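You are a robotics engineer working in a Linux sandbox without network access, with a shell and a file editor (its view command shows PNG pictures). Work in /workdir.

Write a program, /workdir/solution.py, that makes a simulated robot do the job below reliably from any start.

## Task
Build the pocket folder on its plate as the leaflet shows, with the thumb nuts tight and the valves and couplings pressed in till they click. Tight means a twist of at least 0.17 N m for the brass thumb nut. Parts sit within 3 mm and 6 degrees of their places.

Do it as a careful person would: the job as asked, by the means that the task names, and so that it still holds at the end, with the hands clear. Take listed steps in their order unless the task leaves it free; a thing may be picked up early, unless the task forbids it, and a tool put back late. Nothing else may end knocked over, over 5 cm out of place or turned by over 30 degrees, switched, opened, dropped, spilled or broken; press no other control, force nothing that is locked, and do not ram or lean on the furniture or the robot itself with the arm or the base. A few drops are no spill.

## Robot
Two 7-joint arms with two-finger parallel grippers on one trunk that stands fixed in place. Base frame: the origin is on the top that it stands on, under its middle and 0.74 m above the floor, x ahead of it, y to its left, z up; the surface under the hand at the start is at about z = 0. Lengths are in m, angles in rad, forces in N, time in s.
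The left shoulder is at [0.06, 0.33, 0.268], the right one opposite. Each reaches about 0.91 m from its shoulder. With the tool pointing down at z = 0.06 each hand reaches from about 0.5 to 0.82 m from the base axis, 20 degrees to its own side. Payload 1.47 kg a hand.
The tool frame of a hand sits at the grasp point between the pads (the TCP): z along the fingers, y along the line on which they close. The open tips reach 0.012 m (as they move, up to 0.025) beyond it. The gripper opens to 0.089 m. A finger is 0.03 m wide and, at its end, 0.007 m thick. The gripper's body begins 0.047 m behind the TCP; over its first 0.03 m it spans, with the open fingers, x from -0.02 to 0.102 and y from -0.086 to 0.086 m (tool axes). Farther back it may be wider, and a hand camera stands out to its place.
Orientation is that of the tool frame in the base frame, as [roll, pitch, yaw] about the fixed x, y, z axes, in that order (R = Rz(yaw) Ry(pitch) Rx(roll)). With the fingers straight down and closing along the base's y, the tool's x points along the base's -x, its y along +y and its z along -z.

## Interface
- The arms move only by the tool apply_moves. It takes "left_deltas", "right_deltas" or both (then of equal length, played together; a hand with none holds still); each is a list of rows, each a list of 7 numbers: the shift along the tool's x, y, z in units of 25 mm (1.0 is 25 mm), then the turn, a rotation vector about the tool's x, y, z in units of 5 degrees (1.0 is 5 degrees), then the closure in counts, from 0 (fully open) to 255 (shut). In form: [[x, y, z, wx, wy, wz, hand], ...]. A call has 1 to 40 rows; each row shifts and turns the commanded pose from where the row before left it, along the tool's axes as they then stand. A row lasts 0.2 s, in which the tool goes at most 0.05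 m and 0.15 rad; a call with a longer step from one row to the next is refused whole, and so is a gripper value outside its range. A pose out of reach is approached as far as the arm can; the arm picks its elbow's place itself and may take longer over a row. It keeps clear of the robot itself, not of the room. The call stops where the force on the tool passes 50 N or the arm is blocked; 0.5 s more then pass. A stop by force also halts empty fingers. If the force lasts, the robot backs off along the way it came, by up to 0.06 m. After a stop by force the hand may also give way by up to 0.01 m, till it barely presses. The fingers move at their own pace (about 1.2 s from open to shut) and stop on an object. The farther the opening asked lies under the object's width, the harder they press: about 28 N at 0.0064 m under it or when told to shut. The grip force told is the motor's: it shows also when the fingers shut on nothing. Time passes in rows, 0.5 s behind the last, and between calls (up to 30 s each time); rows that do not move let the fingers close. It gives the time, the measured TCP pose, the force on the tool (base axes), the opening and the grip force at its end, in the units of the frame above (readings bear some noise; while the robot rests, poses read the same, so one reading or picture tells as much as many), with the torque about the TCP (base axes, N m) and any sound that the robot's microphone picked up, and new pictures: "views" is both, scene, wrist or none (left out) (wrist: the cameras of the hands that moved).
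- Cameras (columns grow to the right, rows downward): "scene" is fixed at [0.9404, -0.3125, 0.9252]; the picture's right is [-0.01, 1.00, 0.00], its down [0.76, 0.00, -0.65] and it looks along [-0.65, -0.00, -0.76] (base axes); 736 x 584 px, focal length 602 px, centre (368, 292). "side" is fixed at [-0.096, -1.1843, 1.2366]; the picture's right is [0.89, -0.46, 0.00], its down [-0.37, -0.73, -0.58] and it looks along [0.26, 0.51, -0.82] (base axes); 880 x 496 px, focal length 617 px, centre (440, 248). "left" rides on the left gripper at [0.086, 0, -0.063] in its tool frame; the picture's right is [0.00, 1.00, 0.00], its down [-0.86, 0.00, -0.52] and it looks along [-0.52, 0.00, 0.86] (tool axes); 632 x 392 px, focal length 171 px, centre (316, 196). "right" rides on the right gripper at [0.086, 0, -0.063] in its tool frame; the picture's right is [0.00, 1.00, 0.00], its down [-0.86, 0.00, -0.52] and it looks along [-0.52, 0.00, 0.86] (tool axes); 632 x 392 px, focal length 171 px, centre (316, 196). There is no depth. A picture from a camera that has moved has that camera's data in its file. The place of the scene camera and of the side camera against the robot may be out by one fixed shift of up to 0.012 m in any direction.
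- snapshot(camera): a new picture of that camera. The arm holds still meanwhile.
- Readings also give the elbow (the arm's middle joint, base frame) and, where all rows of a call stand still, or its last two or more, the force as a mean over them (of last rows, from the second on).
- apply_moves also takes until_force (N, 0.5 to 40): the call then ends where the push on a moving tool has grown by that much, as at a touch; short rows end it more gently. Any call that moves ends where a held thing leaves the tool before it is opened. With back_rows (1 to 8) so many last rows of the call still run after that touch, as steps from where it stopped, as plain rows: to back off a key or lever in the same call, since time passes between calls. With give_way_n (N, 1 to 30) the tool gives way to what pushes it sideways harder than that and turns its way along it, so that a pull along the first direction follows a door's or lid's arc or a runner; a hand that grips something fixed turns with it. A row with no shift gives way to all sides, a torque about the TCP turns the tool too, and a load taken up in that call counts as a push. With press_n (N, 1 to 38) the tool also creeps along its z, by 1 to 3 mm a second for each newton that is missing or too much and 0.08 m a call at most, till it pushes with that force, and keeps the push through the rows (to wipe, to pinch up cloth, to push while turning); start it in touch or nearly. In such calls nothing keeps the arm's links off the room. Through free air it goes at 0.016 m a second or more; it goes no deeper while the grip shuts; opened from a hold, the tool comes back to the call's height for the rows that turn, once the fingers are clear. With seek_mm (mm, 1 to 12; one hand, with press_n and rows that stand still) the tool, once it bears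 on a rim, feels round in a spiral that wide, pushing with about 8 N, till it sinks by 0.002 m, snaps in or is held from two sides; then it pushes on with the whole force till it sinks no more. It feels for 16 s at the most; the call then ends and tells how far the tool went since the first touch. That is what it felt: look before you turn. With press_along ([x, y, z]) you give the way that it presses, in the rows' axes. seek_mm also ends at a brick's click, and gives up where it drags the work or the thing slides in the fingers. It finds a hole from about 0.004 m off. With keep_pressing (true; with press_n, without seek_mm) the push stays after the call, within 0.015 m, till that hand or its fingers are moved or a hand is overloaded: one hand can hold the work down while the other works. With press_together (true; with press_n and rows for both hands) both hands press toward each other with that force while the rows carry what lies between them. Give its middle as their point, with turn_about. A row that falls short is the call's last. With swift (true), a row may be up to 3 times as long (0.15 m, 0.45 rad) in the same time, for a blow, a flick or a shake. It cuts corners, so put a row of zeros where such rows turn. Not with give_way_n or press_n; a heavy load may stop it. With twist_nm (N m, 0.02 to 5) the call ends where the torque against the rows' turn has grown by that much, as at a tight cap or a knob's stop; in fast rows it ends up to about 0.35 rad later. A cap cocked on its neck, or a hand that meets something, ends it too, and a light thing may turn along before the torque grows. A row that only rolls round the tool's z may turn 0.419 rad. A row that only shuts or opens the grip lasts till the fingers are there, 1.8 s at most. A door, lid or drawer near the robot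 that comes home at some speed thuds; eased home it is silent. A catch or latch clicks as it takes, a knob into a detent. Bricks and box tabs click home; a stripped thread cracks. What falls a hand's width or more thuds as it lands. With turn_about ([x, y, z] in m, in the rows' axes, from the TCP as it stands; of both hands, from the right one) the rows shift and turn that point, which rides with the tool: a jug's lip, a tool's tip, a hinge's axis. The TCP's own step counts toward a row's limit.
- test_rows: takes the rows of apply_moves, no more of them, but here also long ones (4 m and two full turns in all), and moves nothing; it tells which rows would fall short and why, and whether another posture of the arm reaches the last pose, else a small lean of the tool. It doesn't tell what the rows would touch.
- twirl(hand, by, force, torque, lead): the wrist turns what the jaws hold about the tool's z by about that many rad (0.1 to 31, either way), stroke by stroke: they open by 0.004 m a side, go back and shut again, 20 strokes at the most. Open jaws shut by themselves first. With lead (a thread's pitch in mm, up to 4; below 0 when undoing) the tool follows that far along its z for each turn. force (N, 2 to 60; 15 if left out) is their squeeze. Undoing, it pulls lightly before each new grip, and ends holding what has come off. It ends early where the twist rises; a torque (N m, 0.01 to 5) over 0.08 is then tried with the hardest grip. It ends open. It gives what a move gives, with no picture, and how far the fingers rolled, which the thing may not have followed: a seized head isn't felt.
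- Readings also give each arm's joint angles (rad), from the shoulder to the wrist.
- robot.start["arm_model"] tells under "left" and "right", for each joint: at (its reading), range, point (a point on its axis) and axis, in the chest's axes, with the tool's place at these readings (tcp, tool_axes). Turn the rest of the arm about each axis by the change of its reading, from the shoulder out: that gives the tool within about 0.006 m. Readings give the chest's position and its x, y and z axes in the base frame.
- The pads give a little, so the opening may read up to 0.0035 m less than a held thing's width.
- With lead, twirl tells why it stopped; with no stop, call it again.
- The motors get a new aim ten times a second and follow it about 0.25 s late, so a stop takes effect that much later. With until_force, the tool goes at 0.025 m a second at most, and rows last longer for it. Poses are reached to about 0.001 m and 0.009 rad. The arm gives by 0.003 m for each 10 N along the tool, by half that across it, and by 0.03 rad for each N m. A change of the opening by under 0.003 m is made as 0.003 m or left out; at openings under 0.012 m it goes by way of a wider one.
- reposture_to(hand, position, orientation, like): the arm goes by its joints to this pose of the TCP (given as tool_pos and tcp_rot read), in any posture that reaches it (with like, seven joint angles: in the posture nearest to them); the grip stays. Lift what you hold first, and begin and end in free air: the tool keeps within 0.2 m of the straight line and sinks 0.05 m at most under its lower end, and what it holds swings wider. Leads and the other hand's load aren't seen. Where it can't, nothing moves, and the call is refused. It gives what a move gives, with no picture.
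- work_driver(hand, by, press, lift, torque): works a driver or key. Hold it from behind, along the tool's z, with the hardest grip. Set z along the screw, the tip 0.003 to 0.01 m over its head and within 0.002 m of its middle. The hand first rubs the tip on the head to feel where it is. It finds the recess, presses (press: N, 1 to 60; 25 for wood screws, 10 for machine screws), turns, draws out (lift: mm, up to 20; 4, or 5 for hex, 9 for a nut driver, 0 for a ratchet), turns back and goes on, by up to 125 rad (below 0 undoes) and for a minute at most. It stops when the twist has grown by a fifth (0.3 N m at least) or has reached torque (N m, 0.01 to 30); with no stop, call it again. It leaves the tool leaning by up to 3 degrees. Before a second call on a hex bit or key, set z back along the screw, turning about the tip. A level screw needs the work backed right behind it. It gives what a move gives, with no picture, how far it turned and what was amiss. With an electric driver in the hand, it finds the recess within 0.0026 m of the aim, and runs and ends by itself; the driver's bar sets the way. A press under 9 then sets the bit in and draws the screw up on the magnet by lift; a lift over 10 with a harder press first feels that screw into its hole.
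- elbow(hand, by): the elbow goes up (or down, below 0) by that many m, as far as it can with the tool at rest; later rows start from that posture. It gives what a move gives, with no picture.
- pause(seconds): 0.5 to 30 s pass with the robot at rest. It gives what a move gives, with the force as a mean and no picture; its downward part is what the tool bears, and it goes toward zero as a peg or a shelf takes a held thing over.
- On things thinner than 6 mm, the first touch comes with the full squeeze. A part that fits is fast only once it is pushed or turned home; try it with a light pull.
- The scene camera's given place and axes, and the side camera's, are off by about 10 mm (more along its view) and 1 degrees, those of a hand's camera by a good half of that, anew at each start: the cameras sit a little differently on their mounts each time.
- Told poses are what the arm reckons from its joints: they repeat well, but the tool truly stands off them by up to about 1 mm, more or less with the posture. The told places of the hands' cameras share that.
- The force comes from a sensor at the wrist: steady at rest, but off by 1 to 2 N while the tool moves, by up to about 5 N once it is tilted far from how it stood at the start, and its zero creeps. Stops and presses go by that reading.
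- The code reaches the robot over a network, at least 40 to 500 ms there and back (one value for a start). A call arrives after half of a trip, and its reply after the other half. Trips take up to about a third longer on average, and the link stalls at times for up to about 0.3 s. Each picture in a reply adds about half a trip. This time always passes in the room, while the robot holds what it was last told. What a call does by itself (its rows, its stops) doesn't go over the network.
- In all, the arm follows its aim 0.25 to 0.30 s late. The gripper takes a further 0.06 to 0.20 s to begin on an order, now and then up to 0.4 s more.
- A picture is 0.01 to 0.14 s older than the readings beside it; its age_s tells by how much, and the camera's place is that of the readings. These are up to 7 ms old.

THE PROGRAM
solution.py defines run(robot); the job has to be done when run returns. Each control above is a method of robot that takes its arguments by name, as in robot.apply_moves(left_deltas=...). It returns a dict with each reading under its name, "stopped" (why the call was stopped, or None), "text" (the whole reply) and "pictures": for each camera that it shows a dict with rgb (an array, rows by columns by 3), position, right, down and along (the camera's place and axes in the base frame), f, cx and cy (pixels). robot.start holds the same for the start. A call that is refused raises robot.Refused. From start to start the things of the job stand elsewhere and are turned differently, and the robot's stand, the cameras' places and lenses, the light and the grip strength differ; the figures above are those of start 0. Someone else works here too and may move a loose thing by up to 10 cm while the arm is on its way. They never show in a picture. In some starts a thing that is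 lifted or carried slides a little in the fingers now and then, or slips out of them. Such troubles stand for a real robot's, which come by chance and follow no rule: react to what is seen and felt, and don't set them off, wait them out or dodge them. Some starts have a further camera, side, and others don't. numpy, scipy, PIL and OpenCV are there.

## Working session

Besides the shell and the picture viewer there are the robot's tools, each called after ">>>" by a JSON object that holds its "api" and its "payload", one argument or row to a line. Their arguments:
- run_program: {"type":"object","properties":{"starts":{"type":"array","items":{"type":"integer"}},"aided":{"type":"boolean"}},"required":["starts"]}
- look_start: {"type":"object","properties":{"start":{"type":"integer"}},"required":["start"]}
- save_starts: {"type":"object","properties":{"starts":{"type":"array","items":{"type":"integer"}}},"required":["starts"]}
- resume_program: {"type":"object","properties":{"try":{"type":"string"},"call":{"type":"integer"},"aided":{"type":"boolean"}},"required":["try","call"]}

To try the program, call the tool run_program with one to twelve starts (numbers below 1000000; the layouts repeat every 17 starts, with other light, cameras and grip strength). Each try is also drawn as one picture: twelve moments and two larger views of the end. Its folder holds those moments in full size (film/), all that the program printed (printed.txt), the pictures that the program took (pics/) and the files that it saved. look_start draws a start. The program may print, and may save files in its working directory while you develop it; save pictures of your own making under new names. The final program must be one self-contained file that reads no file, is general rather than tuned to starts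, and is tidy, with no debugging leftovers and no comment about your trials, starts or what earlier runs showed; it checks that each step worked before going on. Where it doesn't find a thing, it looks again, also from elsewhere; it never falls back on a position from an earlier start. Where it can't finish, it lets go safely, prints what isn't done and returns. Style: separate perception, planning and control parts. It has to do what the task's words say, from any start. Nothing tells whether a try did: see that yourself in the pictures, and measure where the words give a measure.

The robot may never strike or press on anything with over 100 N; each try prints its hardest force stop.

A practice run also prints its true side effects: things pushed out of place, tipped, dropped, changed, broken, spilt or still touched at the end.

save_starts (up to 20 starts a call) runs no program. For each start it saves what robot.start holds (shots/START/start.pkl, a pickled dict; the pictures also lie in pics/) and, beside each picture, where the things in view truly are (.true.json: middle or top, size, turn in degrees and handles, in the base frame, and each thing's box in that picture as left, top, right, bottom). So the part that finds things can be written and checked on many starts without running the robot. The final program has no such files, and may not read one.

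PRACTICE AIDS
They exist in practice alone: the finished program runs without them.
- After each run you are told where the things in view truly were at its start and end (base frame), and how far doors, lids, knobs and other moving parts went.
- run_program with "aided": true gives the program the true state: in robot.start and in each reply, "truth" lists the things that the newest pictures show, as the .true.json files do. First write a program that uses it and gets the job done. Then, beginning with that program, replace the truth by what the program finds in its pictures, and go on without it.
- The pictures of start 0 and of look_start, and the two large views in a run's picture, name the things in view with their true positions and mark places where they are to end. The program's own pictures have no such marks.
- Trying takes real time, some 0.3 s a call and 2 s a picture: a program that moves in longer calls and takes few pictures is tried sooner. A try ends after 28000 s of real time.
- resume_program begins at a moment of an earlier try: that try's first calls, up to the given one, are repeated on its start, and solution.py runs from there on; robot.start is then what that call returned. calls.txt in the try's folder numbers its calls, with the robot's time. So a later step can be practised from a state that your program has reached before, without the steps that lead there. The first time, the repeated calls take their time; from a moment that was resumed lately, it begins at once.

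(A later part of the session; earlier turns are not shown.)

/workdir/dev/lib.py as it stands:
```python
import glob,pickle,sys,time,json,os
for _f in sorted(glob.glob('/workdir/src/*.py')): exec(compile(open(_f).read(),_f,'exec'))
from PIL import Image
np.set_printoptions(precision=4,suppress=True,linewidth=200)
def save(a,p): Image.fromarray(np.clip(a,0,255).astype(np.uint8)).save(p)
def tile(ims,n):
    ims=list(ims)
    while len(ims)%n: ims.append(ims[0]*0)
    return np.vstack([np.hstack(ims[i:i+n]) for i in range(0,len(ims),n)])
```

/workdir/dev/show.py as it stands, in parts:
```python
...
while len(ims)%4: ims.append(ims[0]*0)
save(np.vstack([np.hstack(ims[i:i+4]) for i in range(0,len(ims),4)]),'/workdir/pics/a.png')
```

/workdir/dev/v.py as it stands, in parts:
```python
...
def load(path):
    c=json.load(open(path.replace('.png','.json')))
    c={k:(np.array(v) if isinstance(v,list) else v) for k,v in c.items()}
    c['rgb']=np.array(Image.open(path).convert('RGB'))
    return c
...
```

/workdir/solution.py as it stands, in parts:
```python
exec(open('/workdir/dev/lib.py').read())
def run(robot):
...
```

>>> {"api": "run_program", "payload": {
  "starts": [17,18,19,20],
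  "aided": true
}}

```text
start 17: the program ran to its end; ended at 114 s after 60 calls; force stops 0; side effects: none; picture: runs/013_start17/film.png
truly, at the start (base frame, m): pocket template middle [0.391, 0.017, 0.013], turned 21.0 degrees; long folding bar middle [0.064, -0.148, 0.014], turned -103.0 degrees; air cylinder middle [0.233, -0.559, 0.015], turned -174.0 degrees; short folding bar middle [0.255, 0.103, 0.014], turned -95.0 degrees; air cylinder middle [0.117, -0.537, 0.015], turned -94.0 degrees; short folding bar middle [0.119, 0.012, 0.014], turned 76.0 degrees; air cylinder middle [0.337, -0.756, 0.015], turned -90.0 degrees; long folding bar middle [0.225, -0.017, 0.014], turned 122.0 degrees; air cylinder middle [0.123, -0.838, 0.015], turned 15.0 degrees; air manifold middle [0.428, 0.191, 0.011], turned 0.0 degrees; brass thumb nut middle [0.113, -0.406, 0.007], turned 101.0 degrees; throttle valve middle [0.524, -0.49, 0.007], turned 128.0 degrees; brass thumb nut middle [0.418, -0.721, 0.007], turned 70.0 degrees; throttle valve middle [0.132, -0.627, 0.007], turned -134.0 degrees; brass thumb nut middle [0.31, -0.632, 0.007], turned 118.0 degrees; throttle valve middle [0.152, -0.763, 0.007], turned -122.0 degrees
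truly, at the end (base frame, m): pocket template middle [0.391, 0.017, 0.013], turned 21.0 degrees; long folding bar middle [0.064, -0.148, 0.014], turned -103.0 degrees; air cylinder middle [0.233, -0.559, 0.015], turned -174.0 degrees; short folding bar middle [0.255, 0.103, 0.014], turned -95.0 degrees; air cylinder middle [0.117, -0.537, 0.015], turned -94.0 degrees; short folding bar middle [0.119, 0.012, 0.014], turned 76.0 degrees; air cylinder middle [0.337, -0.756, 0.015], turned -90.0 degrees; long folding bar middle [0.225, -0.017, 0.014], turned 122.0 degrees; air cylinder middle [0.123, -0.838, 0.015], turned 15.0 degrees; air manifold middle [0.428, 0.191, 0.011], turned 0.0 degrees; brass thumb nut middle [0.113, -0.406, 0.007], turned 101.0 degrees; throttle valve middle [0.524, -0.49, 0.007], turned 128.0 degrees; brass thumb nut middle [0.418, -0.721, 0.007], turned 70.0 degrees; throttle valve middle [0.132, -0.627, 0.007], turned -134.0 degrees; brass thumb nut middle [0.31, -0.632, 0.007], turned 118.0 degrees; throttle valve middle [0.152, -0.763, 0.007], turned -122.0 degrees
113.4

start 18: the program ran to its end; ended at 88 s after 60 calls; force stops 0; side effects: none; picture: runs/013_start18/film.png
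truly, at the start (base frame, m): pocket template middle [0.371, -0.019, 0.013], turned 40.0 degrees; long folding bar middle [0.197, -0.022, 0.014], turned 137.0 degrees; air cylinder middle [0.183, -0.839, 0.015], turned 16.0 degrees; short folding bar middle [0.165, 0.079, 0.014], turned -20.0 degrees; air cylinder middle [0.353, -0.802, 0.015], turned 101.0 degrees; short folding bar middle [0.108, -0.221, 0.014], turned -40.0 degrees; air cylinder middle [0.143, -0.464, 0.015], turned 81.0 degrees; long folding bar middle [0.441, 0.239, 0.014], turned -95.0 degrees; air cylinder middle [0.539, -0.723, 0.015], turned 77.0 degrees; air manifold middle [0.319, 0.148, 0.011], turned 39.0 degrees; brass thumb nut middle [0.518, -0.478, 0.007], turned 23.0 degrees; throttle valve middle [0.145, -0.616, 0.007], turned -56.0 degrees; brass thumb nut middle [0.233, -0.53, 0.007], turned -47.0 degrees; throttle valve middle [0.328, -0.588, 0.007], turned 69.0 degrees; brass thumb nut middle [0.215, -0.638, 0.007], turned 49.0 degrees; throttle valve middle [0.548, -0.609, 0.007], turned -46.0 degrees
truly, at the end (base frame, m): pocket template middle [0.371, -0.019, 0.013], turned 40.0 degrees; long folding bar middle [0.197, -0.022, 0.014], turned 137.0 degrees; air cylinder middle [0.183, -0.839, 0.015], turned 16.0 degrees; short folding bar middle [0.165, 0.079, 0.014], turned -20.0 degrees; air cylinder middle [0.353, -0.802, 0.015], turned 101.0 degrees; short folding bar middle [0.108, -0.221, 0.014], turned -40.0 degrees; air cylinder middle [0.143, -0.464, 0.015], turned 81.0 degrees; long folding bar middle [0.441, 0.239, 0.014], turned -95.0 degrees; air cylinder middle [0.539, -0.723, 0.015], turned 77.0 degrees; air manifold middle [0.319, 0.148, 0.011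], turned 39.0 degrees; brass thumb nut middle [0.518, -0.478, 0.007], turned 23.0 degrees; throttle valve middle [0.145, -0.616, 0.007], turned -56.0 degrees; brass thumb nut middle [0.233, -0.53, 0.007], turned -47.0 degrees; throttle valve middle [0.328, -0.588, 0.007], turned 69.0 degrees; brass thumb nut middle [0.215, -0.638, 0.007], turned 49.0 degrees; throttle valve middle [0.548, -0.609, 0.007], turned -46.0 degrees
88.0

start 19: the program ran to its end; ended at 93 s after 60 calls; force stops 0; side effects: none; picture: runs/013_start19/film.png
truly, at the start (base frame, m): pocket template middle [0.642, 0.349, 0.013], turned -8.0 degrees; long folding bar middle [0.487, 0.434, 0.014], turned -86.0 degrees; air cylinder middle [0.179, 0.319, 0.015], turned 140.0 degrees; short folding bar middle [0.585, 0.479, 0.014], turned -152.0 degrees; air cylinder middle [0.154, 0.078, 0.015], turned 43.0 degrees; short folding bar middle [0.239, 0.469, 0.014], turned 40.0 degrees; air cylinder middle [-0.169, 0.029, 0.015], turned -132.0 degrees; long folding bar middle [0.316, 0.587, 0.014], turned -119.0 degrees; air cylinder middle [0.002, 0.167, 0.015], turned -125.0 degrees; air manifold middle [0.524, 0.614, 0.011], turned -38.0 degrees; brass thumb nut middle [0.051, -0.067, 0.007], turned -167.0 degrees; throttle valve middle [0.147, -0.002, 0.007], turned -68.0 degrees; brass thumb nut middle [0.117, -0.034, 0.007], turned -145.0 degrees; throttle valve middle [-0.037, -0.105, 0.007], turned -128.0 degrees; brass thumb nut middle [0.098, 0.251, 0.007], turned -43.0 degrees; throttle valve middle [0.207, 0.006, 0.007], turned -25.0 degrees
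truly, at the end (base frame, m): pocket template middle [0.642, 0.349, 0.013], turned -8.0 degrees; long folding bar middle [0.487, 0.434, 0.014], turned -86.0 degrees; air cylinder middle [0.179, 0.319, 0.015], turned 140.0 degrees; short folding bar middle [0.585, 0.479, 0.014], turned -152.0 degrees; air cylinder middle [0.154, 0.078, 0.015], turned 43.0 degrees; short folding bar middle [0.239, 0.469, 0.014], turned 40.0 degrees; air cylinder middle [-0.169, 0.029, 0.015], turned -132.0 degrees; long folding bar middle [0.316, 0.587, 0.014], turned -119.0 degrees; air cylinder middle [0.002, 0.167, 0.015], turned -125.0 degrees; air manifold middle [0.524, 0.614, 0.011], turned -38.0 degrees; brass thumb nut middle [0.051, -0.067, 0.007], turned -167.0 degrees; throttle valve middle [0.147, -0.002, 0.007], turned -68.0 degrees; brass thumb nut middle [0.117, -0.034, 0.007], turned -145.0 degrees; throttle valve middle [-0.037, -0.105, 0.007], turned -128.0 degrees; brass thumb nut middle [0.098, 0.251, 0.007], turned -43.0 degrees; throttle valve middle [0.207, 0.006, 0.007], turned -25.0 degrees
92.8

start 20: the program ran to its end; ended at 94 s after 61 calls; force stops 0; side effects: none; picture: runs/013_start20/film.png
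truly, at the start (base frame, m): pocket template middle [0.564, 0.542, 0.013], turned 70.0 degrees; long folding bar middle [0.029, 0.591, 0.014], turned -89.0 degrees; air cylinder middle [0.207, -0.118, 0.015], turned -65.0 degrees; short folding bar middle [0.225, 0.597, 0.014], turned -107.0 degrees; air cylinder middle [0.253, -0.289, 0.015], turned -13.0 degrees; short folding bar middle [0.003, 0.432, 0.014], turned -132.0 degrees; air cylinder middle [0.403, -0.308, 0.015], turned 141.0 degrees; long folding bar middle [0.384, 0.512, 0.014], turned -20.0 degrees; air cylinder middle [0.568, -0.088, 0.015], turned 95.0 degrees; air manifold middle [0.328, 0.692, 0.011], turned -161.0 degrees; brass thumb nut middle [0.196, -0.236, 0.007], turned 167.0 degrees; throttle valve middle [0.354, -0.213, 0.007], turned -57.0 degrees; brass thumb nut middle [0.183, -0.041, 0.007], turned -113.0 degrees; throttle valve middle [0.439, -0.015, 0.007], turned -6.0 degrees; brass thumb nut middle [0.086, 0.028, 0.007], turned 16.0 degrees; throttle valve middle [0.297, -0.204, 0.007], turned 145.0 degrees
truly, at the end (base frame, m): pocket template middle [0.564, 0.542, 0.013], turned 70.0 degrees; long folding bar middle [0.029, 0.591, 0.014], turned -89.0 degrees; air cylinder middle [0.207, -0.118, 0.015], turned -65.0 degrees; short folding bar middle [0.225, 0.597, 0.014], turned -107.0 degrees; air cylinder middle [0.253, -0.289, 0.015], turned -13.0 degrees; short folding bar middle [0.003, 0.432, 0.014], turned -132.0 degrees; air cylinder middle [0.403, -0.308, 0.015], turned 141.0 degrees; long folding bar middle [0.384, 0.512, 0.014], turned -20.0 degrees; air cylinder middle [0.568, -0.088, 0.015], turned 95.0 degrees; air manifold middle [0.328, 0.692,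 0.011], turned -161.0 degrees; brass thumb nut middle [0.196, -0.236, 0.007], turned 167.0 degrees; throttle valve middle [0.354, -0.213, 0.007], turned -57.0 degrees; brass thumb nut middle [0.183, -0.041, 0.007], turned -113.0 degrees; throttle valve middle [0.439, -0.015, 0.007], turned -6.0 degrees; brass thumb nut middle [0.086, 0.028, 0.007], turned 16.0 degrees; throttle valve middle [0.297, -0.204, 0.007], turned 145.0 degrees
93.8
```

>>> {"api": "run_program", "payload": {
  "starts": [21,22,23,24,25,26,27,28,29,30,31,32],
  "aided": true
}}

```text
start 21: the program ran to its end; ended at 97 s after 60 calls; force stops 0; side effects: none; picture: runs/014_start21/film.png
truly, at the start (base frame, m): pocket template middle [0.448, 0.593, 0.013], turned -159.0 degrees; long folding bar middle [0.094, 0.476, 0.014], turned -98.0 degrees; air cylinder middle [0.215, -0.061, 0.015], turned 91.0 degrees; short folding bar middle [0.099, 0.652, 0.014], turned -27.0 degrees; air cylinder middle [0.501, 0.212, 0.015], turned -94.0 degrees; short folding bar middle [0.312, 0.802, 0.014], turned -173.0 degrees; air cylinder middle [0.278, 0.089, 0.015], turned 120.0 degrees; long folding bar middle [0.214, 0.71, 0.014], turned -95.0 degrees; air cylinder middle [0.474, -0.178, 0.015], turned -170.0 degrees; air manifold middle [0.472, 0.791, 0.011], turned -99.0 degrees; brass thumb nut middle [0.088, -0.115, 0.007], turned 16.0 degrees; throttle valve middle [0.609, 0.031, 0.007], turned -74.0 degrees; brass thumb nut middle [0.131, 0.166, 0.007], turned -114.0 degrees; throttle valve middle [0.518, 0.159, 0.007], turned -167.0 degrees; brass thumb nut middle [0.176, -0.229, 0.007], turned 152.0 degrees; throttle valve middle [0.155, 0.024, 0.007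], turned -110.0 degrees
truly, at the end (base frame, m): pocket template middle [0.448, 0.593, 0.013], turned -159.0 degrees; long folding bar middle [0.094, 0.476, 0.014], turned -98.0 degrees; air cylinder middle [0.215, -0.061, 0.015], turned 91.0 degrees; short folding bar middle [0.099, 0.652, 0.014], turned -27.0 degrees; air cylinder middle [0.501, 0.212, 0.015], turned -94.0 degrees; short folding bar middle [0.312, 0.802, 0.014], turned -173.0 degrees; air cylinder middle [0.278, 0.089, 0.015], turned 120.0 degrees; long folding bar middle [0.214, 0.71, 0.014], turned -95.0 degrees; air cylinder middle [0.474, -0.178, 0.015], turned -170.0 degrees; air manifold middle [0.472, 0.791, 0.011], turned -99.0 degrees; brass thumb nut middle [0.088, -0.115, 0.007], turned 16.0 degrees; throttle valve middle [0.609, 0.031, 0.007], turned -74.0 degrees; brass thumb nut middle [0.131, 0.166, 0.007], turned -114.0 degrees; throttle valve middle [0.518, 0.159, 0.007], turned -167.0 degrees; brass thumb nut middle [0.176, -0.229, 0.007], turned 152.0 degrees; throttle valve middle [0.155, 0.024, 0.007], turned -110.0 degrees
97.0

start 22: the program ran to its end; ended at 92 s after 60 calls; force stops 0; side effects: none; picture: runs/014_start22/film.png
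truly, at the start (base frame, m): pocket template middle [0.439, 0.036, 0.013], turned 27.0 degrees; long folding bar middle [0.091, -0.041, 0.014], turned 102.0 degrees; air cylinder middle [0.133, -0.67, 0.015], turned 22.0 degrees; short folding bar middle [0.264, 0.02, 0.014], turned 105.0 degrees; air cylinder middle [0.322, -0.57, 0.015], turned -120.0 degrees; short folding bar middle [0.102, 0.078, 0.014], turned -23.0 degrees; air cylinder middle [0.323, -0.716, 0.015], turned 162.0 degrees; long folding bar middle [0.267, 0.095, 0.014], turned 172.0 degrees; air cylinder middle [0.228, -0.85, 0.015], turned 92.0 degrees; air manifold middle [0.376, 0.204, 0.011], turned -178.0 degrees; brass thumb nut middle [0.086, -0.418, 0.007], turned -32.0 degrees; throttle valve middle [0.526, -0.586, 0.007], turned 172.0 degrees; brass thumb nut middle [0.119, -0.54, 0.007], turned -118.0 degrees; throttle valve middle [0.246, -0.781, 0.007], turned 165.0 degrees; brass thumb nut middle [0.15, -0.468, 0.007], turned -161.0 degrees; throttle valve middle [0.411, -0.505, 0.007], turned -117.0 degrees
truly, at the end (base frame, m): pocket template middle [0.439, 0.036, 0.013], turned 27.0 degrees; long folding bar middle [0.091, -0.041, 0.014], turned 102.0 degrees; air cylinder middle [0.133, -0.67, 0.015], turned 22.0 degrees; short folding bar middle [0.264, 0.02, 0.014], turned 105.0 degrees; air cylinder middle [0.322, -0.57, 0.015], turned -120.0 degrees; short folding bar middle [0.102, 0.078, 0.014], turned -23.0 degrees; air cylinder middle [0.323, -0.716, 0.015], turned 162.0 degrees; long folding bar middle [0.267, 0.095, 0.014], turned 172.0 degrees; air cylinder middle [0.228, -0.85, 0.015], turned 92.0 degrees; air manifold middle [0.376, 0.204, 0.011],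 turned -178.0 degrees; brass thumb nut middle [0.086, -0.418, 0.007], turned -32.0 degrees; throttle valve middle [0.526, -0.586, 0.007], turned 172.0 degrees; brass thumb nut middle [0.119, -0.54, 0.007], turned -118.0 degrees; throttle valve middle [0.246, -0.781, 0.007], turned 165.0 degrees; brass thumb nut middle [0.15, -0.468, 0.007], turned -161.0 degrees; throttle valve middle [0.411, -0.505, 0.007], turned -117.0 degrees
92.0

start 23: the program ran to its end; ended at 96 s after 61 calls; force stops 0; side effects: none; picture: runs/014_start23/film.png
truly, at the start (base frame, m): pocket template middle [0.359, 0.603, 0.013], turned 155.0 degrees; long folding bar middle [0.096, 0.576, 0.014], turned -76.0 degrees; air cylinder middle [0.308, 0.025, 0.015], turned -128.0 degrees; short folding bar middle [0.206, 0.592, 0.014], turned 160.0 degrees; air cylinder middle [0.041, -0.157, 0.015], turned 66.0 degrees; short folding bar middle [0.124, 0.781, 0.014], turned 0.0 degrees; air cylinder middle [0.29, -0.204, 0.015], turned -69.0 degrees; long folding bar middle [0.18, 0.686, 0.014], turned 157.0 degrees; air cylinder middle [0.544, -0.181, 0.015], turned -122.0 degrees; air manifold middle [0.315, 0.819, 0.011], turned -147.0 degrees; brass thumb nut middle [0.24, -0.105, 0.007], turned 140.0 degrees; throttle valve middle [0.52, 0.274, 0.007], turned -171.0 degrees; brass thumb nut middle [0.124, 0.015, 0.007], turned -6.0 degrees; throttle valve middle [0.57, -0.017, 0.007], turned 153.0 degrees; brass thumb nut middle [0.346, -0.083, 0.007], turned -76.0 degrees; throttle valve middle [0.511, 0.035, 0.007], turned -27.0 degrees
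truly, at the end (base frame, m): pocket template middle [0.359, 0.603, 0.013], turned 155.0 degrees; long folding bar middle [0.096, 0.576, 0.014], turned -76.0 degrees; air cylinder middle [0.308, 0.025, 0.015], turned -128.0 degrees; short folding bar middle [0.206, 0.592, 0.014], turned 160.0 degrees; air cylinder middle [0.041, -0.157, 0.015], turned 66.0 degrees; short folding bar middle [0.124, 0.781, 0.014], turned 0.0 degrees; air cylinder middle [0.29, -0.204, 0.015], turned -69.0 degrees; long folding bar middle [0.18, 0.686, 0.014], turned 157.0 degrees; air cylinder middle [0.544, -0.181, 0.015], turned -122.0 degrees; air manifold middle [0.315, 0.819, 0.011], turned -147.0 degrees; brass thumb nut middle [0.24, -0.105, 0.007], turned 140.0 degrees; throttle valve middle [0.52, 0.274, 0.007], turned -171.0 degrees; brass thumb nut middle [0.124, 0.015, 0.007], turned -6.0 degrees; throttle valve middle [0.57, -0.017, 0.007], turned 153.0 degrees; brass thumb nut middle [0.346, -0.083, 0.007], turned -76.0 degrees; throttle valve middle [0.511, 0.035, 0.007], turned -27.0 degrees
96.0

start 24: the program ran to its end; ended at 113 s after 61 calls; force stops 0; side effects: none; picture: runs/014_start24/film.png
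truly, at the start (base frame, m): pocket template middle [0.432, 0.645, 0.013], turned -171.0 degrees; long folding bar middle [0.19, 0.769, 0.014], turned 160.0 degrees; air cylinder middle [0.29, -0.037, 0.015], turned 106.0 degrees; short folding bar middle [0.34, 0.808, 0.014], turned -31.0 degrees; air cylinder middle [0.153, -0.207, 0.015], turned -100.0 degrees; short folding bar middle [0.292, 0.705, 0.014], turned 147.0 degrees; air cylinder middle [0.332, -0.106, 0.015], turned -102.0 degrees; long folding bar middle [0.103, 0.537, 0.014], turned -66.0 degrees; air cylinder middle [0.434, -0.142, 0.015], turned 172.0 degrees; air manifold middle [0.29, 0.589, 0.011], turned 93.0 degrees; brass thumb nut middle [0.136, 0.182, 0.007], turned -65.0 degrees; throttle valve middle [0.075, 0.072, 0.007], turned 96.0 degrees; brass thumb nut middle [0.207, -0.149, 0.007], turned 56.0 degrees; throttle valve middle [0.314, 0.051, 0.007], turned 142.0 degrees; brass thumb nut middle [0.145, -0.093, 0.007], turned 89.0 degrees; throttle valve middle [0.045, 0.2, 0.007], turned 176.0 degrees
truly, at the end (base frame, m): pocket template middle [0.432, 0.645, 0.013], turned -171.0 degrees; long folding bar middle [0.19, 0.769, 0.014], turned 160.0 degrees; air cylinder middle [0.29, -0.037, 0.015], turned 106.0 degrees; short folding bar middle [0.34, 0.808, 0.014], turned -31.0 degrees; air cylinder middle [0.153, -0.207, 0.015], turned -100.0 degrees; short folding bar middle [0.292, 0.705, 0.014], turned 147.0 degrees; air cylinder middle [0.332, -0.106, 0.015], turned -102.0 degrees; long folding bar middle [0.103, 0.537, 0.014], turned -66.0 degrees; air cylinder middle [0.434, -0.142, 0.015], turned 172.0 degrees; air manifold middle [0.29, 0.589, 0.011], turned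 93.0 degrees; brass thumb nut middle [0.136, 0.182, 0.007], turned -65.0 degrees; throttle valve middle [0.075, 0.072, 0.007], turned 96.0 degrees; brass thumb nut middle [0.207, -0.149, 0.007], turned 56.0 degrees; throttle valve middle [0.314, 0.051, 0.007], turned 142.0 degrees; brass thumb nut middle [0.145, -0.093, 0.007], turned 89.0 degrees; throttle valve middle [0.045, 0.2, 0.007], turned 176.0 degrees
112.6

start 25: the program ran to its end; ended at 96 s after 61 calls; force stops 0; side effects: none; picture: runs/014_start25/film.png
truly, at the start (base frame, m): pocket template middle [0.471, 0.521, 0.013], turned -178.0 degrees; long folding bar middle [0.267, 0.514, 0.014], turned 0.0 degrees; air cylinder middle [0.074, 0.118, 0.015], turned 114.0 degrees; short folding bar middle [0.068, 0.46, 0.014], turned -89.0 degrees; air cylinder middle [0.257, -0.164, 0.015], turned -139.0 degrees; short folding bar middle [0.068, 0.538, 0.014], turned -70.0 degrees; air cylinder middle [0.308, -0.063, 0.015], turned -179.0 degrees; long folding bar middle [0.223, 0.599, 0.014], turned 137.0 degrees; air cylinder middle [0.512, -0.281, 0.015], turned 98.0 degrees; air manifold middle [0.423, 0.66, 0.011], turned -38.0 degrees; brass thumb nut middle [0.155, 0.292, 0.007], turned -157.0 degrees; throttle valve middle [0.374, -0.209, 0.007], turned 131.0 degrees; brass thumb nut middle [0.61, -0.128, 0.007], turned -31.0 degrees; throttle valve middle [0.099, -0.153, 0.007], turned 82.0 degrees; brass thumb nut middle [0.303, -0.252, 0.007], turned 173.0 degrees; throttle valve middle [0.504, 0.12, 0.007], turned -79.0 degrees
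truly, at the end (base frame, m): pocket template middle [0.471, 0.521, 0.013], turned -178.0 degrees; long folding bar middle [0.267, 0.514, 0.014], turned 0.0 degrees; air cylinder middle [0.074, 0.118, 0.015], turned 114.0 degrees; short folding bar middle [0.068, 0.46, 0.014], turned -89.0 degrees; air cylinder middle [0.257, -0.164, 0.015], turned -139.0 degrees; short folding bar middle [0.068, 0.538, 0.014], turned -70.0 degrees; air cylinder middle [0.308, -0.063, 0.015], turned -179.0 degrees; long folding bar middle [0.223, 0.599, 0.014], turned 137.0 degrees; air cylinder middle [0.512, -0.281, 0.015], turned 98.0 degrees; air manifold middle [0.423, 0.66, 0.011], turned -38.0 degrees; brass thumb nut middle [0.155, 0.292, 0.007], turned -157.0 degrees; throttle valve middle [0.374, -0.209, 0.007], turned 131.0 degrees; brass thumb nut middle [0.61, -0.128, 0.007], turned -31.0 degrees; throttle valve middle [0.099, -0.153, 0.007], turned 82.0 degrees; brass thumb nut middle [0.303, -0.252, 0.007], turned 173.0 degrees; throttle valve middle [0.504, 0.12, 0.007], turned -79.0 degrees
95.4

start 26: the program ran to its end; ended at 93 s after 60 calls; force stops 0; side effects: none; picture: runs/014_start26/film.png
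truly, at the start (base frame, m): pocket template middle [0.386, 0.406, 0.013], turned -171.0 degrees; long folding bar middle [0.232, 0.389, 0.014], turned 68.0 degrees; air cylinder middle [0.118, 0.035, 0.015], turned 32.0 degrees; short folding bar middle [0.527, 0.566, 0.014], turned -76.0 degrees; air cylinder middle [0.32, -0.202, 0.015], turned -174.0 degrees; short folding bar middle [0.13, 0.231, 0.014], turned 124.0 degrees; air cylinder middle [0.095, -0.133, 0.015], turned 20.0 degrees; long folding bar middle [0.047, 0.515, 0.014], turned -24.0 degrees; air cylinder middle [0.346, -0.293, 0.015], turned 110.0 degrees; air manifold middle [0.333, 0.581, 0.011], turned -11.0 degrees; brass thumb nut middle [0.545, -0.087, 0.007], turned -18.0 degrees; throttle valve middle [0.26, -0.228, 0.007], turned 69.0 degrees; brass thumb nut middle [0.29, -0.391, 0.007], turned -87.0 degrees; throttle valve middle [0.365, -0.476, 0.007], turned -76.0 degrees; throttle valve middle [0.512, -0.335, 0.007], turned -33.0 degrees; brass thumb nut middle [0.229, -0.415, 0.007], turned 24.0 degrees
truly, at the end (base frame, m): pocket template middle [0.386, 0.406, 0.013], turned -171.0 degrees; long folding bar middle [0.232, 0.389, 0.014], turned 68.0 degrees; air cylinder middle [0.118, 0.035, 0.015], turned 32.0 degrees; short folding bar middle [0.527, 0.566, 0.014], turned -76.0 degrees; air cylinder middle [0.32, -0.202, 0.015], turned -174.0 degrees; short folding bar middle [0.13, 0.231, 0.014], turned 124.0 degrees; air cylinder middle [0.095, -0.133, 0.015], turned 20.0 degrees; long folding bar middle [0.047, 0.515, 0.014], turned -24.0 degrees; air cylinder middle [0.346, -0.293, 0.015], turned 110.0 degrees; air manifold middle [0.333, 0.581, 0.011], turned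 -11.0 degrees; brass thumb nut middle [0.545, -0.087, 0.007], turned -18.0 degrees; throttle valve middle [0.26, -0.228, 0.007], turned 69.0 degrees; brass thumb nut middle [0.29, -0.391, 0.007], turned -87.0 degrees; throttle valve middle [0.365, -0.476, 0.007], turned -76.0 degrees; brass thumb nut middle [0.177, -0.126, 0.007], turned 94.0 degrees; throttle valve middle [0.512, -0.335, 0.007], turned -33.0 degrees
92.5

start 27: the program ran to its end; ended at 98 s after 60 calls; force stops 0; side effects: none; picture: runs/014_start27/film.png
truly, at the start (base frame, m): pocket template middle [0.466, 0.436, 0.013], turned 157.0 degrees; long folding bar middle [0.263, 0.385, 0.014], turned -53.0 degrees; air cylinder middle [0.354, -0.361, 0.015], turned -177.0 degrees; short folding bar middle [0.339, 0.599, 0.014], turned 114.0 degrees; air cylinder middle [0.054, -0.12, 0.015], turned -132.0 degrees; short folding bar middle [0.027, 0.142, 0.014], turned -23.0 degrees; air cylinder middle [0.105, -0.202, 0.015], turned 76.0 degrees; long folding bar middle [0.125, 0.462, 0.014], turned -143.0 degrees; air cylinder middle [0.228, -0.264, 0.015], turned -153.0 degrees; air manifold middle [0.24, 0.573, 0.011], turned 121.0 degrees; brass thumb nut middle [0.47, -0.036, 0.007], turned -164.0 degrees; throttle valve middle [0.474, -0.16, 0.007], turned 40.0 degrees; brass thumb nut middle [0.238, -0.129, 0.007], turned 3.0 degrees; throttle valve middle [0.375, -0.096, 0.007], turned -178.0 degrees; brass thumb nut middle [0.471, -0.091, 0.007], turned 174.0 degrees; throttle valve middle [0.175, -0.41, 0.007], turned -66.0 degrees
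truly, at the end (base frame, m): pocket template middle [0.466, 0.436, 0.013], turned 157.0 degrees; long folding bar middle [0.263, 0.385, 0.014], turned -53.0 degrees; air cylinder middle [0.354, -0.361, 0.015], turned -177.0 degrees; short folding bar middle [0.339, 0.599, 0.014], turned 114.0 degrees; air cylinder middle [0.054, -0.12, 0.015], turned -132.0 degrees; short folding bar middle [0.027, 0.142, 0.014], turned -23.0 degrees; air cylinder middle [0.105, -0.202, 0.015], turned 76.0 degrees; long folding bar middle [0.125, 0.462, 0.014], turned -143.0 degrees; air cylinder middle [0.228, -0.264, 0.015], turned -153.0 degrees; air manifold middle [0.24, 0.573, 0.011], turned 121.0 degrees; brass thumb nut middle [0.47, -0.036, 0.007], turned -164.0 degrees; throttle valve middle [0.474, -0.16, 0.007], turned 40.0 degrees; brass thumb nut middle [0.238, -0.129, 0.007], turned 3.0 degrees; throttle valve middle [0.375, -0.096, 0.007], turned -178.0 degrees; brass thumb nut middle [0.471, -0.091, 0.007], turned 174.0 degrees; throttle valve middle [0.175, -0.41, 0.007], turned -66.0 degrees
97.8

start 28: the program ran to its end; ended at 95 s after 61 calls; force stops 0; side effects: none; picture: runs/014_start28/film.png
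truly, at the start (base frame, m): pocket template middle [0.463, 0.461, 0.013], turned 3.0 degrees; long folding bar middle [0.18, 0.505, 0.014], turned 96.0 degrees; air cylinder middle [0.118, 0.217, 0.015], turned 87.0 degrees; short folding bar middle [0.267, 0.563, 0.014], turned 134.0 degrees; air cylinder middle [0.097, -0.158, 0.015], turned 72.0 degrees; short folding bar middle [0.148, 0.384, 0.014], turned -67.0 degrees; air cylinder middle [0.489, -0.221, 0.015], turned 77.0 degrees; long folding bar middle [0.356, 0.471, 0.014], turned 83.0 degrees; air cylinder middle [0.076, 0.085, 0.015], turned -175.0 degrees; air manifold middle [0.18, 0.7, 0.011], turned -36.0 degrees; brass thumb nut middle [0.362, 0.001, 0.007], turned -14.0 degrees; throttle valve middle [0.136, -0.068, 0.007], turned -150.0 degrees; brass thumb nut middle [0.28, -0.035, 0.007], turned -170.0 degrees; throttle valve middle [0.191, -0.189, 0.007], turned 71.0 degrees; brass thumb nut middle [0.366, -0.143, 0.007], turned -86.0 degrees; throttle valve middle [0.517, 0.163, 0.007], turned -16.0 degrees
truly, at the end (base frame, m): pocket template middle [0.463, 0.461, 0.013], turned 3.0 degrees; long folding bar middle [0.18, 0.505, 0.014], turned 96.0 degrees; air cylinder middle [0.118, 0.217, 0.015], turned 87.0 degrees; short folding bar middle [0.267, 0.563, 0.014], turned 134.0 degrees; air cylinder middle [0.097, -0.158, 0.015], turned 72.0 degrees; short folding bar middle [0.148, 0.384, 0.014], turned -67.0 degrees; air cylinder middle [0.489, -0.221, 0.015], turned 77.0 degrees; long folding bar middle [0.356, 0.471, 0.014], turned 83.0 degrees; air cylinder middle [0.076, 0.085, 0.015], turned -175.0 degrees; air manifold middle [0.18, 0.7, 0.011], turned -36.0 degrees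; brass thumb nut middle [0.362, 0.001, 0.007], turned -14.0 degrees; throttle valve middle [0.136, -0.068, 0.007], turned -150.0 degrees; brass thumb nut middle [0.28, -0.035, 0.007], turned -170.0 degrees; throttle valve middle [0.191, -0.189, 0.007], turned 71.0 degrees; brass thumb nut middle [0.366, -0.143, 0.007], turned -86.0 degrees; throttle valve middle [0.517, 0.163, 0.007], turned -16.0 degrees
94.7

start 29: the program ran to its end; ended at 91 s after 60 calls; force stops 0; side effects: none; picture: runs/014_start29/film.png
truly, at the start (base frame, m): pocket template middle [0.435, 0.56, 0.013], turned -38.0 degrees; long folding bar middle [0.018, 0.512, 0.014], turned -80.0 degrees; air cylinder middle [0.327, -0.171, 0.015], turned -8.0 degrees; short folding bar middle [0.246, 0.696, 0.014], turned 145.0 degrees; air cylinder middle [0.096, 0.0, 0.015], turned 9.0 degrees; short folding bar middle [0.119, 0.491, 0.014], turned 173.0 degrees; air cylinder middle [0.285, -0.065, 0.015], turned 86.0 degrees; long folding bar middle [0.529, 0.782, 0.014], turned 143.0 degrees; air cylinder middle [0.246, -0.181, 0.015], turned 40.0 degrees; air manifold middle [0.311, 0.815, 0.011], turned 65.0 degrees; brass thumb nut middle [0.397, -0.114, 0.007], turned 96.0 degrees; throttle valve middle [0.517, 0.058, 0.007], turned 57.0 degrees; brass thumb nut middle [0.106, 0.24, 0.007], turned 129.0 degrees; throttle valve middle [0.467, -0.125, 0.007], turned -38.0 degrees; brass thumb nut middle [0.176, -0.012, 0.007], turned -116.0 degrees; throttle valve middle [0.208, 0.03, 0.007], turned -143.0 degrees
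truly, at the end (base frame, m): pocket template middle [0.435, 0.56, 0.013], turned -38.0 degrees; long folding bar middle [0.018, 0.512, 0.014], turned -80.0 degrees; air cylinder middle [0.327, -0.171, 0.015], turned -8.0 degrees; short folding bar middle [0.246, 0.696, 0.014], turned 145.0 degrees; air cylinder middle [0.096, 0.0, 0.015], turned 9.0 degrees; short folding bar middle [0.119, 0.491, 0.014], turned 173.0 degrees; air cylinder middle [0.285, -0.065, 0.015], turned 86.0 degrees; long folding bar middle [0.529, 0.782, 0.014], turned 143.0 degrees; air cylinder middle [0.246, -0.181, 0.015], turned 40.0 degrees; air manifold middle [0.311, 0.815, 0.011], turned 65.0 degrees; brass thumb nut middle [0.397, -0.114, 0.007], turned 96.0 degrees; throttle valve middle [0.517, 0.058, 0.007], turned 57.0 degrees; brass thumb nut middle [0.106, 0.24, 0.007], turned 129.0 degrees; throttle valve middle [0.467, -0.125, 0.007], turned -38.0 degrees; brass thumb nut middle [0.176, -0.012, 0.007], turned -116.0 degrees; throttle valve middle [0.208, 0.03, 0.007], turned -143.0 degrees
90.8

start 30: the program ran to its end; ended at 89 s after 60 calls; force stops 0; side effects: none; picture: runs/014_start30/film.png
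truly, at the start (base frame, m): pocket template middle [0.444, 0.46, 0.013], turned -86.0 degrees; long folding bar middle [0.031, 0.156, 0.014], turned 75.0 degrees; air cylinder middle [0.284, -0.212, 0.015], turned -16.0 degrees; short folding bar middle [0.283, 0.392, 0.014], turned 54.0 degrees; air cylinder middle [0.504, -0.413, 0.015], turned 111.0 degrees; short folding bar middle [0.266, 0.494, 0.014], turned -119.0 degrees; air cylinder middle [0.575, -0.248, 0.015], turned -114.0 degrees; long folding bar middle [0.464, 0.342, 0.014], turned -162.0 degrees; air cylinder middle [0.334, -0.321, 0.015], turned -87.0 degrees; air manifold middle [0.298, 0.628, 0.011], turned 170.0 degrees; brass thumb nut middle [0.125, 0.213, 0.007], turned -132.0 degrees; throttle valve middle [0.116, -0.22, 0.007], turned -119.0 degrees; brass thumb nut middle [0.301, -0.473, 0.007], turned -10.0 degrees; throttle valve middle [0.107, -0.084, 0.007], turned 8.0 degrees; brass thumb nut middle [0.221, -0.275, 0.007], turned -75.0 degrees; throttle valve middle [0.185, -0.426, 0.007], turned -102.0 degrees
truly, at the end (base frame, m): pocket template middle [0.444, 0.46, 0.013], turned -86.0 degrees; long folding bar middle [0.031, 0.156, 0.014], turned 75.0 degrees; air cylinder middle [0.284, -0.212, 0.015], turned -16.0 degrees; short folding bar middle [0.283, 0.392, 0.014], turned 54.0 degrees; air cylinder middle [0.504, -0.413, 0.015], turned 111.0 degrees; short folding bar middle [0.266, 0.494, 0.014], turned -119.0 degrees; air cylinder middle [0.575, -0.248, 0.015], turned -114.0 degrees; long folding bar middle [0.464, 0.342, 0.014], turned -162.0 degrees; air cylinder middle [0.334, -0.321, 0.015], turned -87.0 degrees; air manifold middle [0.298, 0.628,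 0.011], turned 170.0 degrees; brass thumb nut middle [0.125, 0.213, 0.007], turned -132.0 degrees; throttle valve middle [0.116, -0.22, 0.007], turned -119.0 degrees; brass thumb nut middle [0.301, -0.473, 0.007], turned -10.0 degrees; throttle valve middle [0.107, -0.084, 0.007], turned 8.0 degrees; brass thumb nut middle [0.221, -0.275, 0.007], turned -75.0 degrees; throttle valve middle [0.185, -0.426, 0.007], turned -102.0 degrees
89.2

start 31: the program ran to its end; ended at 94 s after 61 calls; force stops 0; side effects: none; picture: runs/014_start31/film.png
truly, at the start (base frame, m): pocket template middle [0.369, 0.479, 0.013], turned -4.0 degrees; long folding bar middle [0.261, 0.725, 0.014], turned -14.0 degrees; air cylinder middle [0.035, -0.142, 0.015], turned -31.0 degrees; short folding bar middle [0.377, 0.622, 0.014], turned -177.0 degrees; air cylinder middle [0.321, -0.119, 0.015], turned -170.0 degrees; short folding bar middle [0.231, 0.575, 0.014], turned -32.0 degrees; air cylinder middle [0.229, -0.117, 0.015], turned -140.0 degrees; long folding bar middle [0.089, 0.53, 0.014], turned -157.0 degrees; air cylinder middle [0.609, -0.071, 0.015], turned -159.0 degrees; air manifold middle [0.489, 0.608, 0.011], turned 8.0 degrees; brass thumb nut middle [0.133, 0.251, 0.007], turned -101.0 degrees; throttle valve middle [0.137, -0.082, 0.007], turned 127.0 degrees; brass thumb nut middle [0.124, -0.229, 0.007], turned 9.0 degrees; throttle valve middle [0.349, -0.23, 0.007], turned -141.0 degrees; brass thumb nut middle [0.295, -0.293, 0.007], turned 143.0 degrees; throttle valve middle [0.28, -0.044, 0.007], turned -68.0 degrees
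truly, at the end (base frame, m): pocket template middle [0.369, 0.479, 0.013], turned -4.0 degrees; long folding bar middle [0.261, 0.725, 0.014], turned -14.0 degrees; air cylinder middle [0.035, -0.142, 0.015], turned -31.0 degrees; short folding bar middle [0.377, 0.622, 0.014], turned -177.0 degrees; air cylinder middle [0.321, -0.119, 0.015], turned -170.0 degrees; short folding bar middle [0.231, 0.575, 0.014], turned -32.0 degrees; air cylinder middle [0.229, -0.117, 0.015], turned -140.0 degrees; long folding bar middle [0.089, 0.53, 0.014], turned -157.0 degrees; air cylinder middle [0.609, -0.071, 0.015], turned -159.0 degrees; air manifold middle [0.489, 0.608, 0.011], turned 8.0 degrees; brass thumb nut middle [0.133, 0.251, 0.007], turned -101.0 degrees; throttle valve middle [0.137, -0.082, 0.007], turned 127.0 degrees; brass thumb nut middle [0.124, -0.229, 0.007], turned 9.0 degrees; throttle valve middle [0.349, -0.23, 0.007], turned -141.0 degrees; brass thumb nut middle [0.295, -0.293, 0.007], turned 143.0 degrees; throttle valve middle [0.28, -0.044, 0.007], turned -68.0 degrees
94.1

start 32: the program ran to its end; ended at 89 s after 61 calls; force stops 0; side effects: none; picture: runs/014_start32/film.png
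truly, at the start (base frame, m): pocket template middle [0.411, 0.444, 0.013], turned 31.0 degrees; long folding bar middle [0.238, 0.421, 0.014], turned -168.0 degrees; air cylinder middle [0.08, 0.089, 0.015], turned 140.0 degrees; short folding bar middle [0.151, 0.529, 0.014], turned 82.0 degrees; air cylinder middle [0.104, -0.057, 0.015], turned -82.0 degrees; short folding bar middle [0.419, 0.624, 0.014], turned 180.0 degrees; air cylinder middle [0.289, -0.209, 0.015], turned -9.0 degrees; long folding bar middle [0.237, 0.654, 0.014], turned -110.0 degrees; air cylinder middle [0.46, -0.295, 0.015], turned 42.0 degrees; air manifold middle [0.422, 0.571, 0.011], turned 3.0 degrees; brass thumb nut middle [0.207, -0.068, 0.007], turned -136.0 degrees; throttle valve middle [0.326, -0.094, 0.007], turned 113.0 degrees; brass thumb nut middle [0.376, -0.094, 0.007], turned -22.0 degrees; throttle valve middle [0.531, -0.157, 0.007], turned -54.0 degrees; brass thumb nut middle [0.257, -0.295, 0.007], turned 98.0 degrees; throttle valve middle [0.352, -0.159, 0.007], turned 88.0 degrees
truly, at the end (base frame, m): pocket template middle [0.411, 0.444, 0.013], turned 31.0 degrees; long folding bar middle [0.238, 0.421, 0.014], turned -168.0 degrees; air cylinder middle [0.08, 0.089, 0.015], turned 140.0 degrees; short folding bar middle [0.151, 0.529, 0.014], turned 82.0 degrees; air cylinder middle [0.104, -0.057, 0.015], turned -82.0 degrees; short folding bar middle [0.419, 0.624, 0.014], turned 180.0 degrees; air cylinder middle [0.289, -0.209, 0.015], turned -9.0 degrees; long folding bar middle [0.237, 0.654, 0.014], turned -110.0 degrees; air cylinder middle [0.46, -0.295, 0.015], turned 42.0 degrees; air manifold middle [0.422, 0.571, 0.011], turned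 3.0 degrees; brass thumb nut middle [0.207, -0.068, 0.007], turned -136.0 degrees; throttle valve middle [0.326, -0.094, 0.007], turned 113.0 degrees; brass thumb nut middle [0.376, -0.094, 0.007], turned -22.0 degrees; throttle valve middle [0.531, -0.157, 0.007], turned -54.0 degrees; brass thumb nut middle [0.257, -0.295, 0.007], turned 98.0 degrees; throttle valve middle [0.352, -0.159, 0.007], turned 88.0 degrees
88.7
```

>>> {"api": "run_program", "payload": {
  "starts": [33],
  "aided": true
}}

```text
start 33: the program ran to its end; ended at 102 s after 60 calls; force stops 0; side effects: none; picture: runs/015_start33/film.png
truly, at the start (base frame, m): pocket template middle [0.445, 0.446, 0.013], turned 93.0 degrees; long folding bar middle [0.173, 0.436, 0.014], turned 17.0 degrees; air cylinder middle [0.02, -0.115, 0.015], turned -90.0 degrees; short folding bar middle [0.262, 0.664, 0.014], turned -18.0 degrees; air cylinder middle [0.245, -0.156, 0.015], turned 94.0 degrees; short folding bar middle [0.091, 0.153, 0.014], turned 162.0 degrees; air cylinder middle [0.097, 0.054, 0.015], turned -147.0 degrees; long folding bar middle [0.293, 0.439, 0.014], turned -18.0 degrees; air cylinder middle [0.255, -0.335, 0.015], turned -51.0 degrees; air manifold middle [0.419, 0.624, 0.011], turned -59.0 degrees; brass thumb nut middle [0.152, -0.127, 0.007], turned 22.0 degrees; throttle valve middle [0.401, -0.302, 0.007], turned 162.0 degrees; brass thumb nut middle [0.375, -0.155, 0.007], turned 7.0 degrees; throttle valve middle [0.363, -0.235, 0.007], turned 154.0 degrees; brass thumb nut middle [0.29, -0.098, 0.007], turned -38.0 degrees; throttle valve middle [0.22, -0.244, 0.007], turned -166.0 degrees
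truly, at the end (base frame, m): pocket template middle [0.445, 0.446, 0.013], turned 93.0 degrees; long folding bar middle [0.173, 0.436, 0.014], turned 17.0 degrees; air cylinder middle [0.02, -0.115, 0.015], turned -90.0 degrees; short folding bar middle [0.262, 0.664, 0.014], turned -18.0 degrees; air cylinder middle [0.245, -0.156, 0.015], turned 94.0 degrees; short folding bar middle [0.091, 0.153, 0.014], turned 162.0 degrees; air cylinder middle [0.097, 0.054, 0.015], turned -147.0 degrees; long folding bar middle [0.293, 0.439, 0.014], turned -18.0 degrees; air cylinder middle [0.255, -0.335, 0.015], turned -51.0 degrees; air manifold middle [0.419, 0.624, 0.011], turned -59.0 degrees; brass thumb nut middle [0.152, -0.127, 0.007], turned 22.0 degrees; throttle valve middle [0.401, -0.302, 0.007], turned 162.0 degrees; brass thumb nut middle [0.375, -0.155, 0.007], turned 7.0 degrees; throttle valve middle [0.363, -0.235, 0.007], turned 154.0 degrees; brass thumb nut middle [0.29, -0.098, 0.007], turned -38.0 degrees; throttle valve middle [0.22, -0.244, 0.007], turned -166.0 degrees
102.0
```

```bash
cd /workdir; mkdir -p data; for k in $(seq 17 33); do cp runs/01[345]_start$k/log.pkl data/$k.pkl; done; du -sh data
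cat > dev/mont.py <<'E'
exec(open('/workdir/dev/lib.py').read())
L=pickle.load(open(f'/workdir/data/{sys.argv[1]}.pkl','rb'))
ims=[]
for i,s in enumerate(L['shots']):
    if s['cam']=='scene': continue
    im=s['pic']['rgb'].copy(); cv2.putText(im,f"{i} {s['tag']}",(5,25),0,0.8,(255,255,0),2); ims.append(im)
save(tile(ims[:6]+ims[8:14],3),'/workdir/pics/a.png')
E
python dev/mont.py 20
```

```text
282M	data
```

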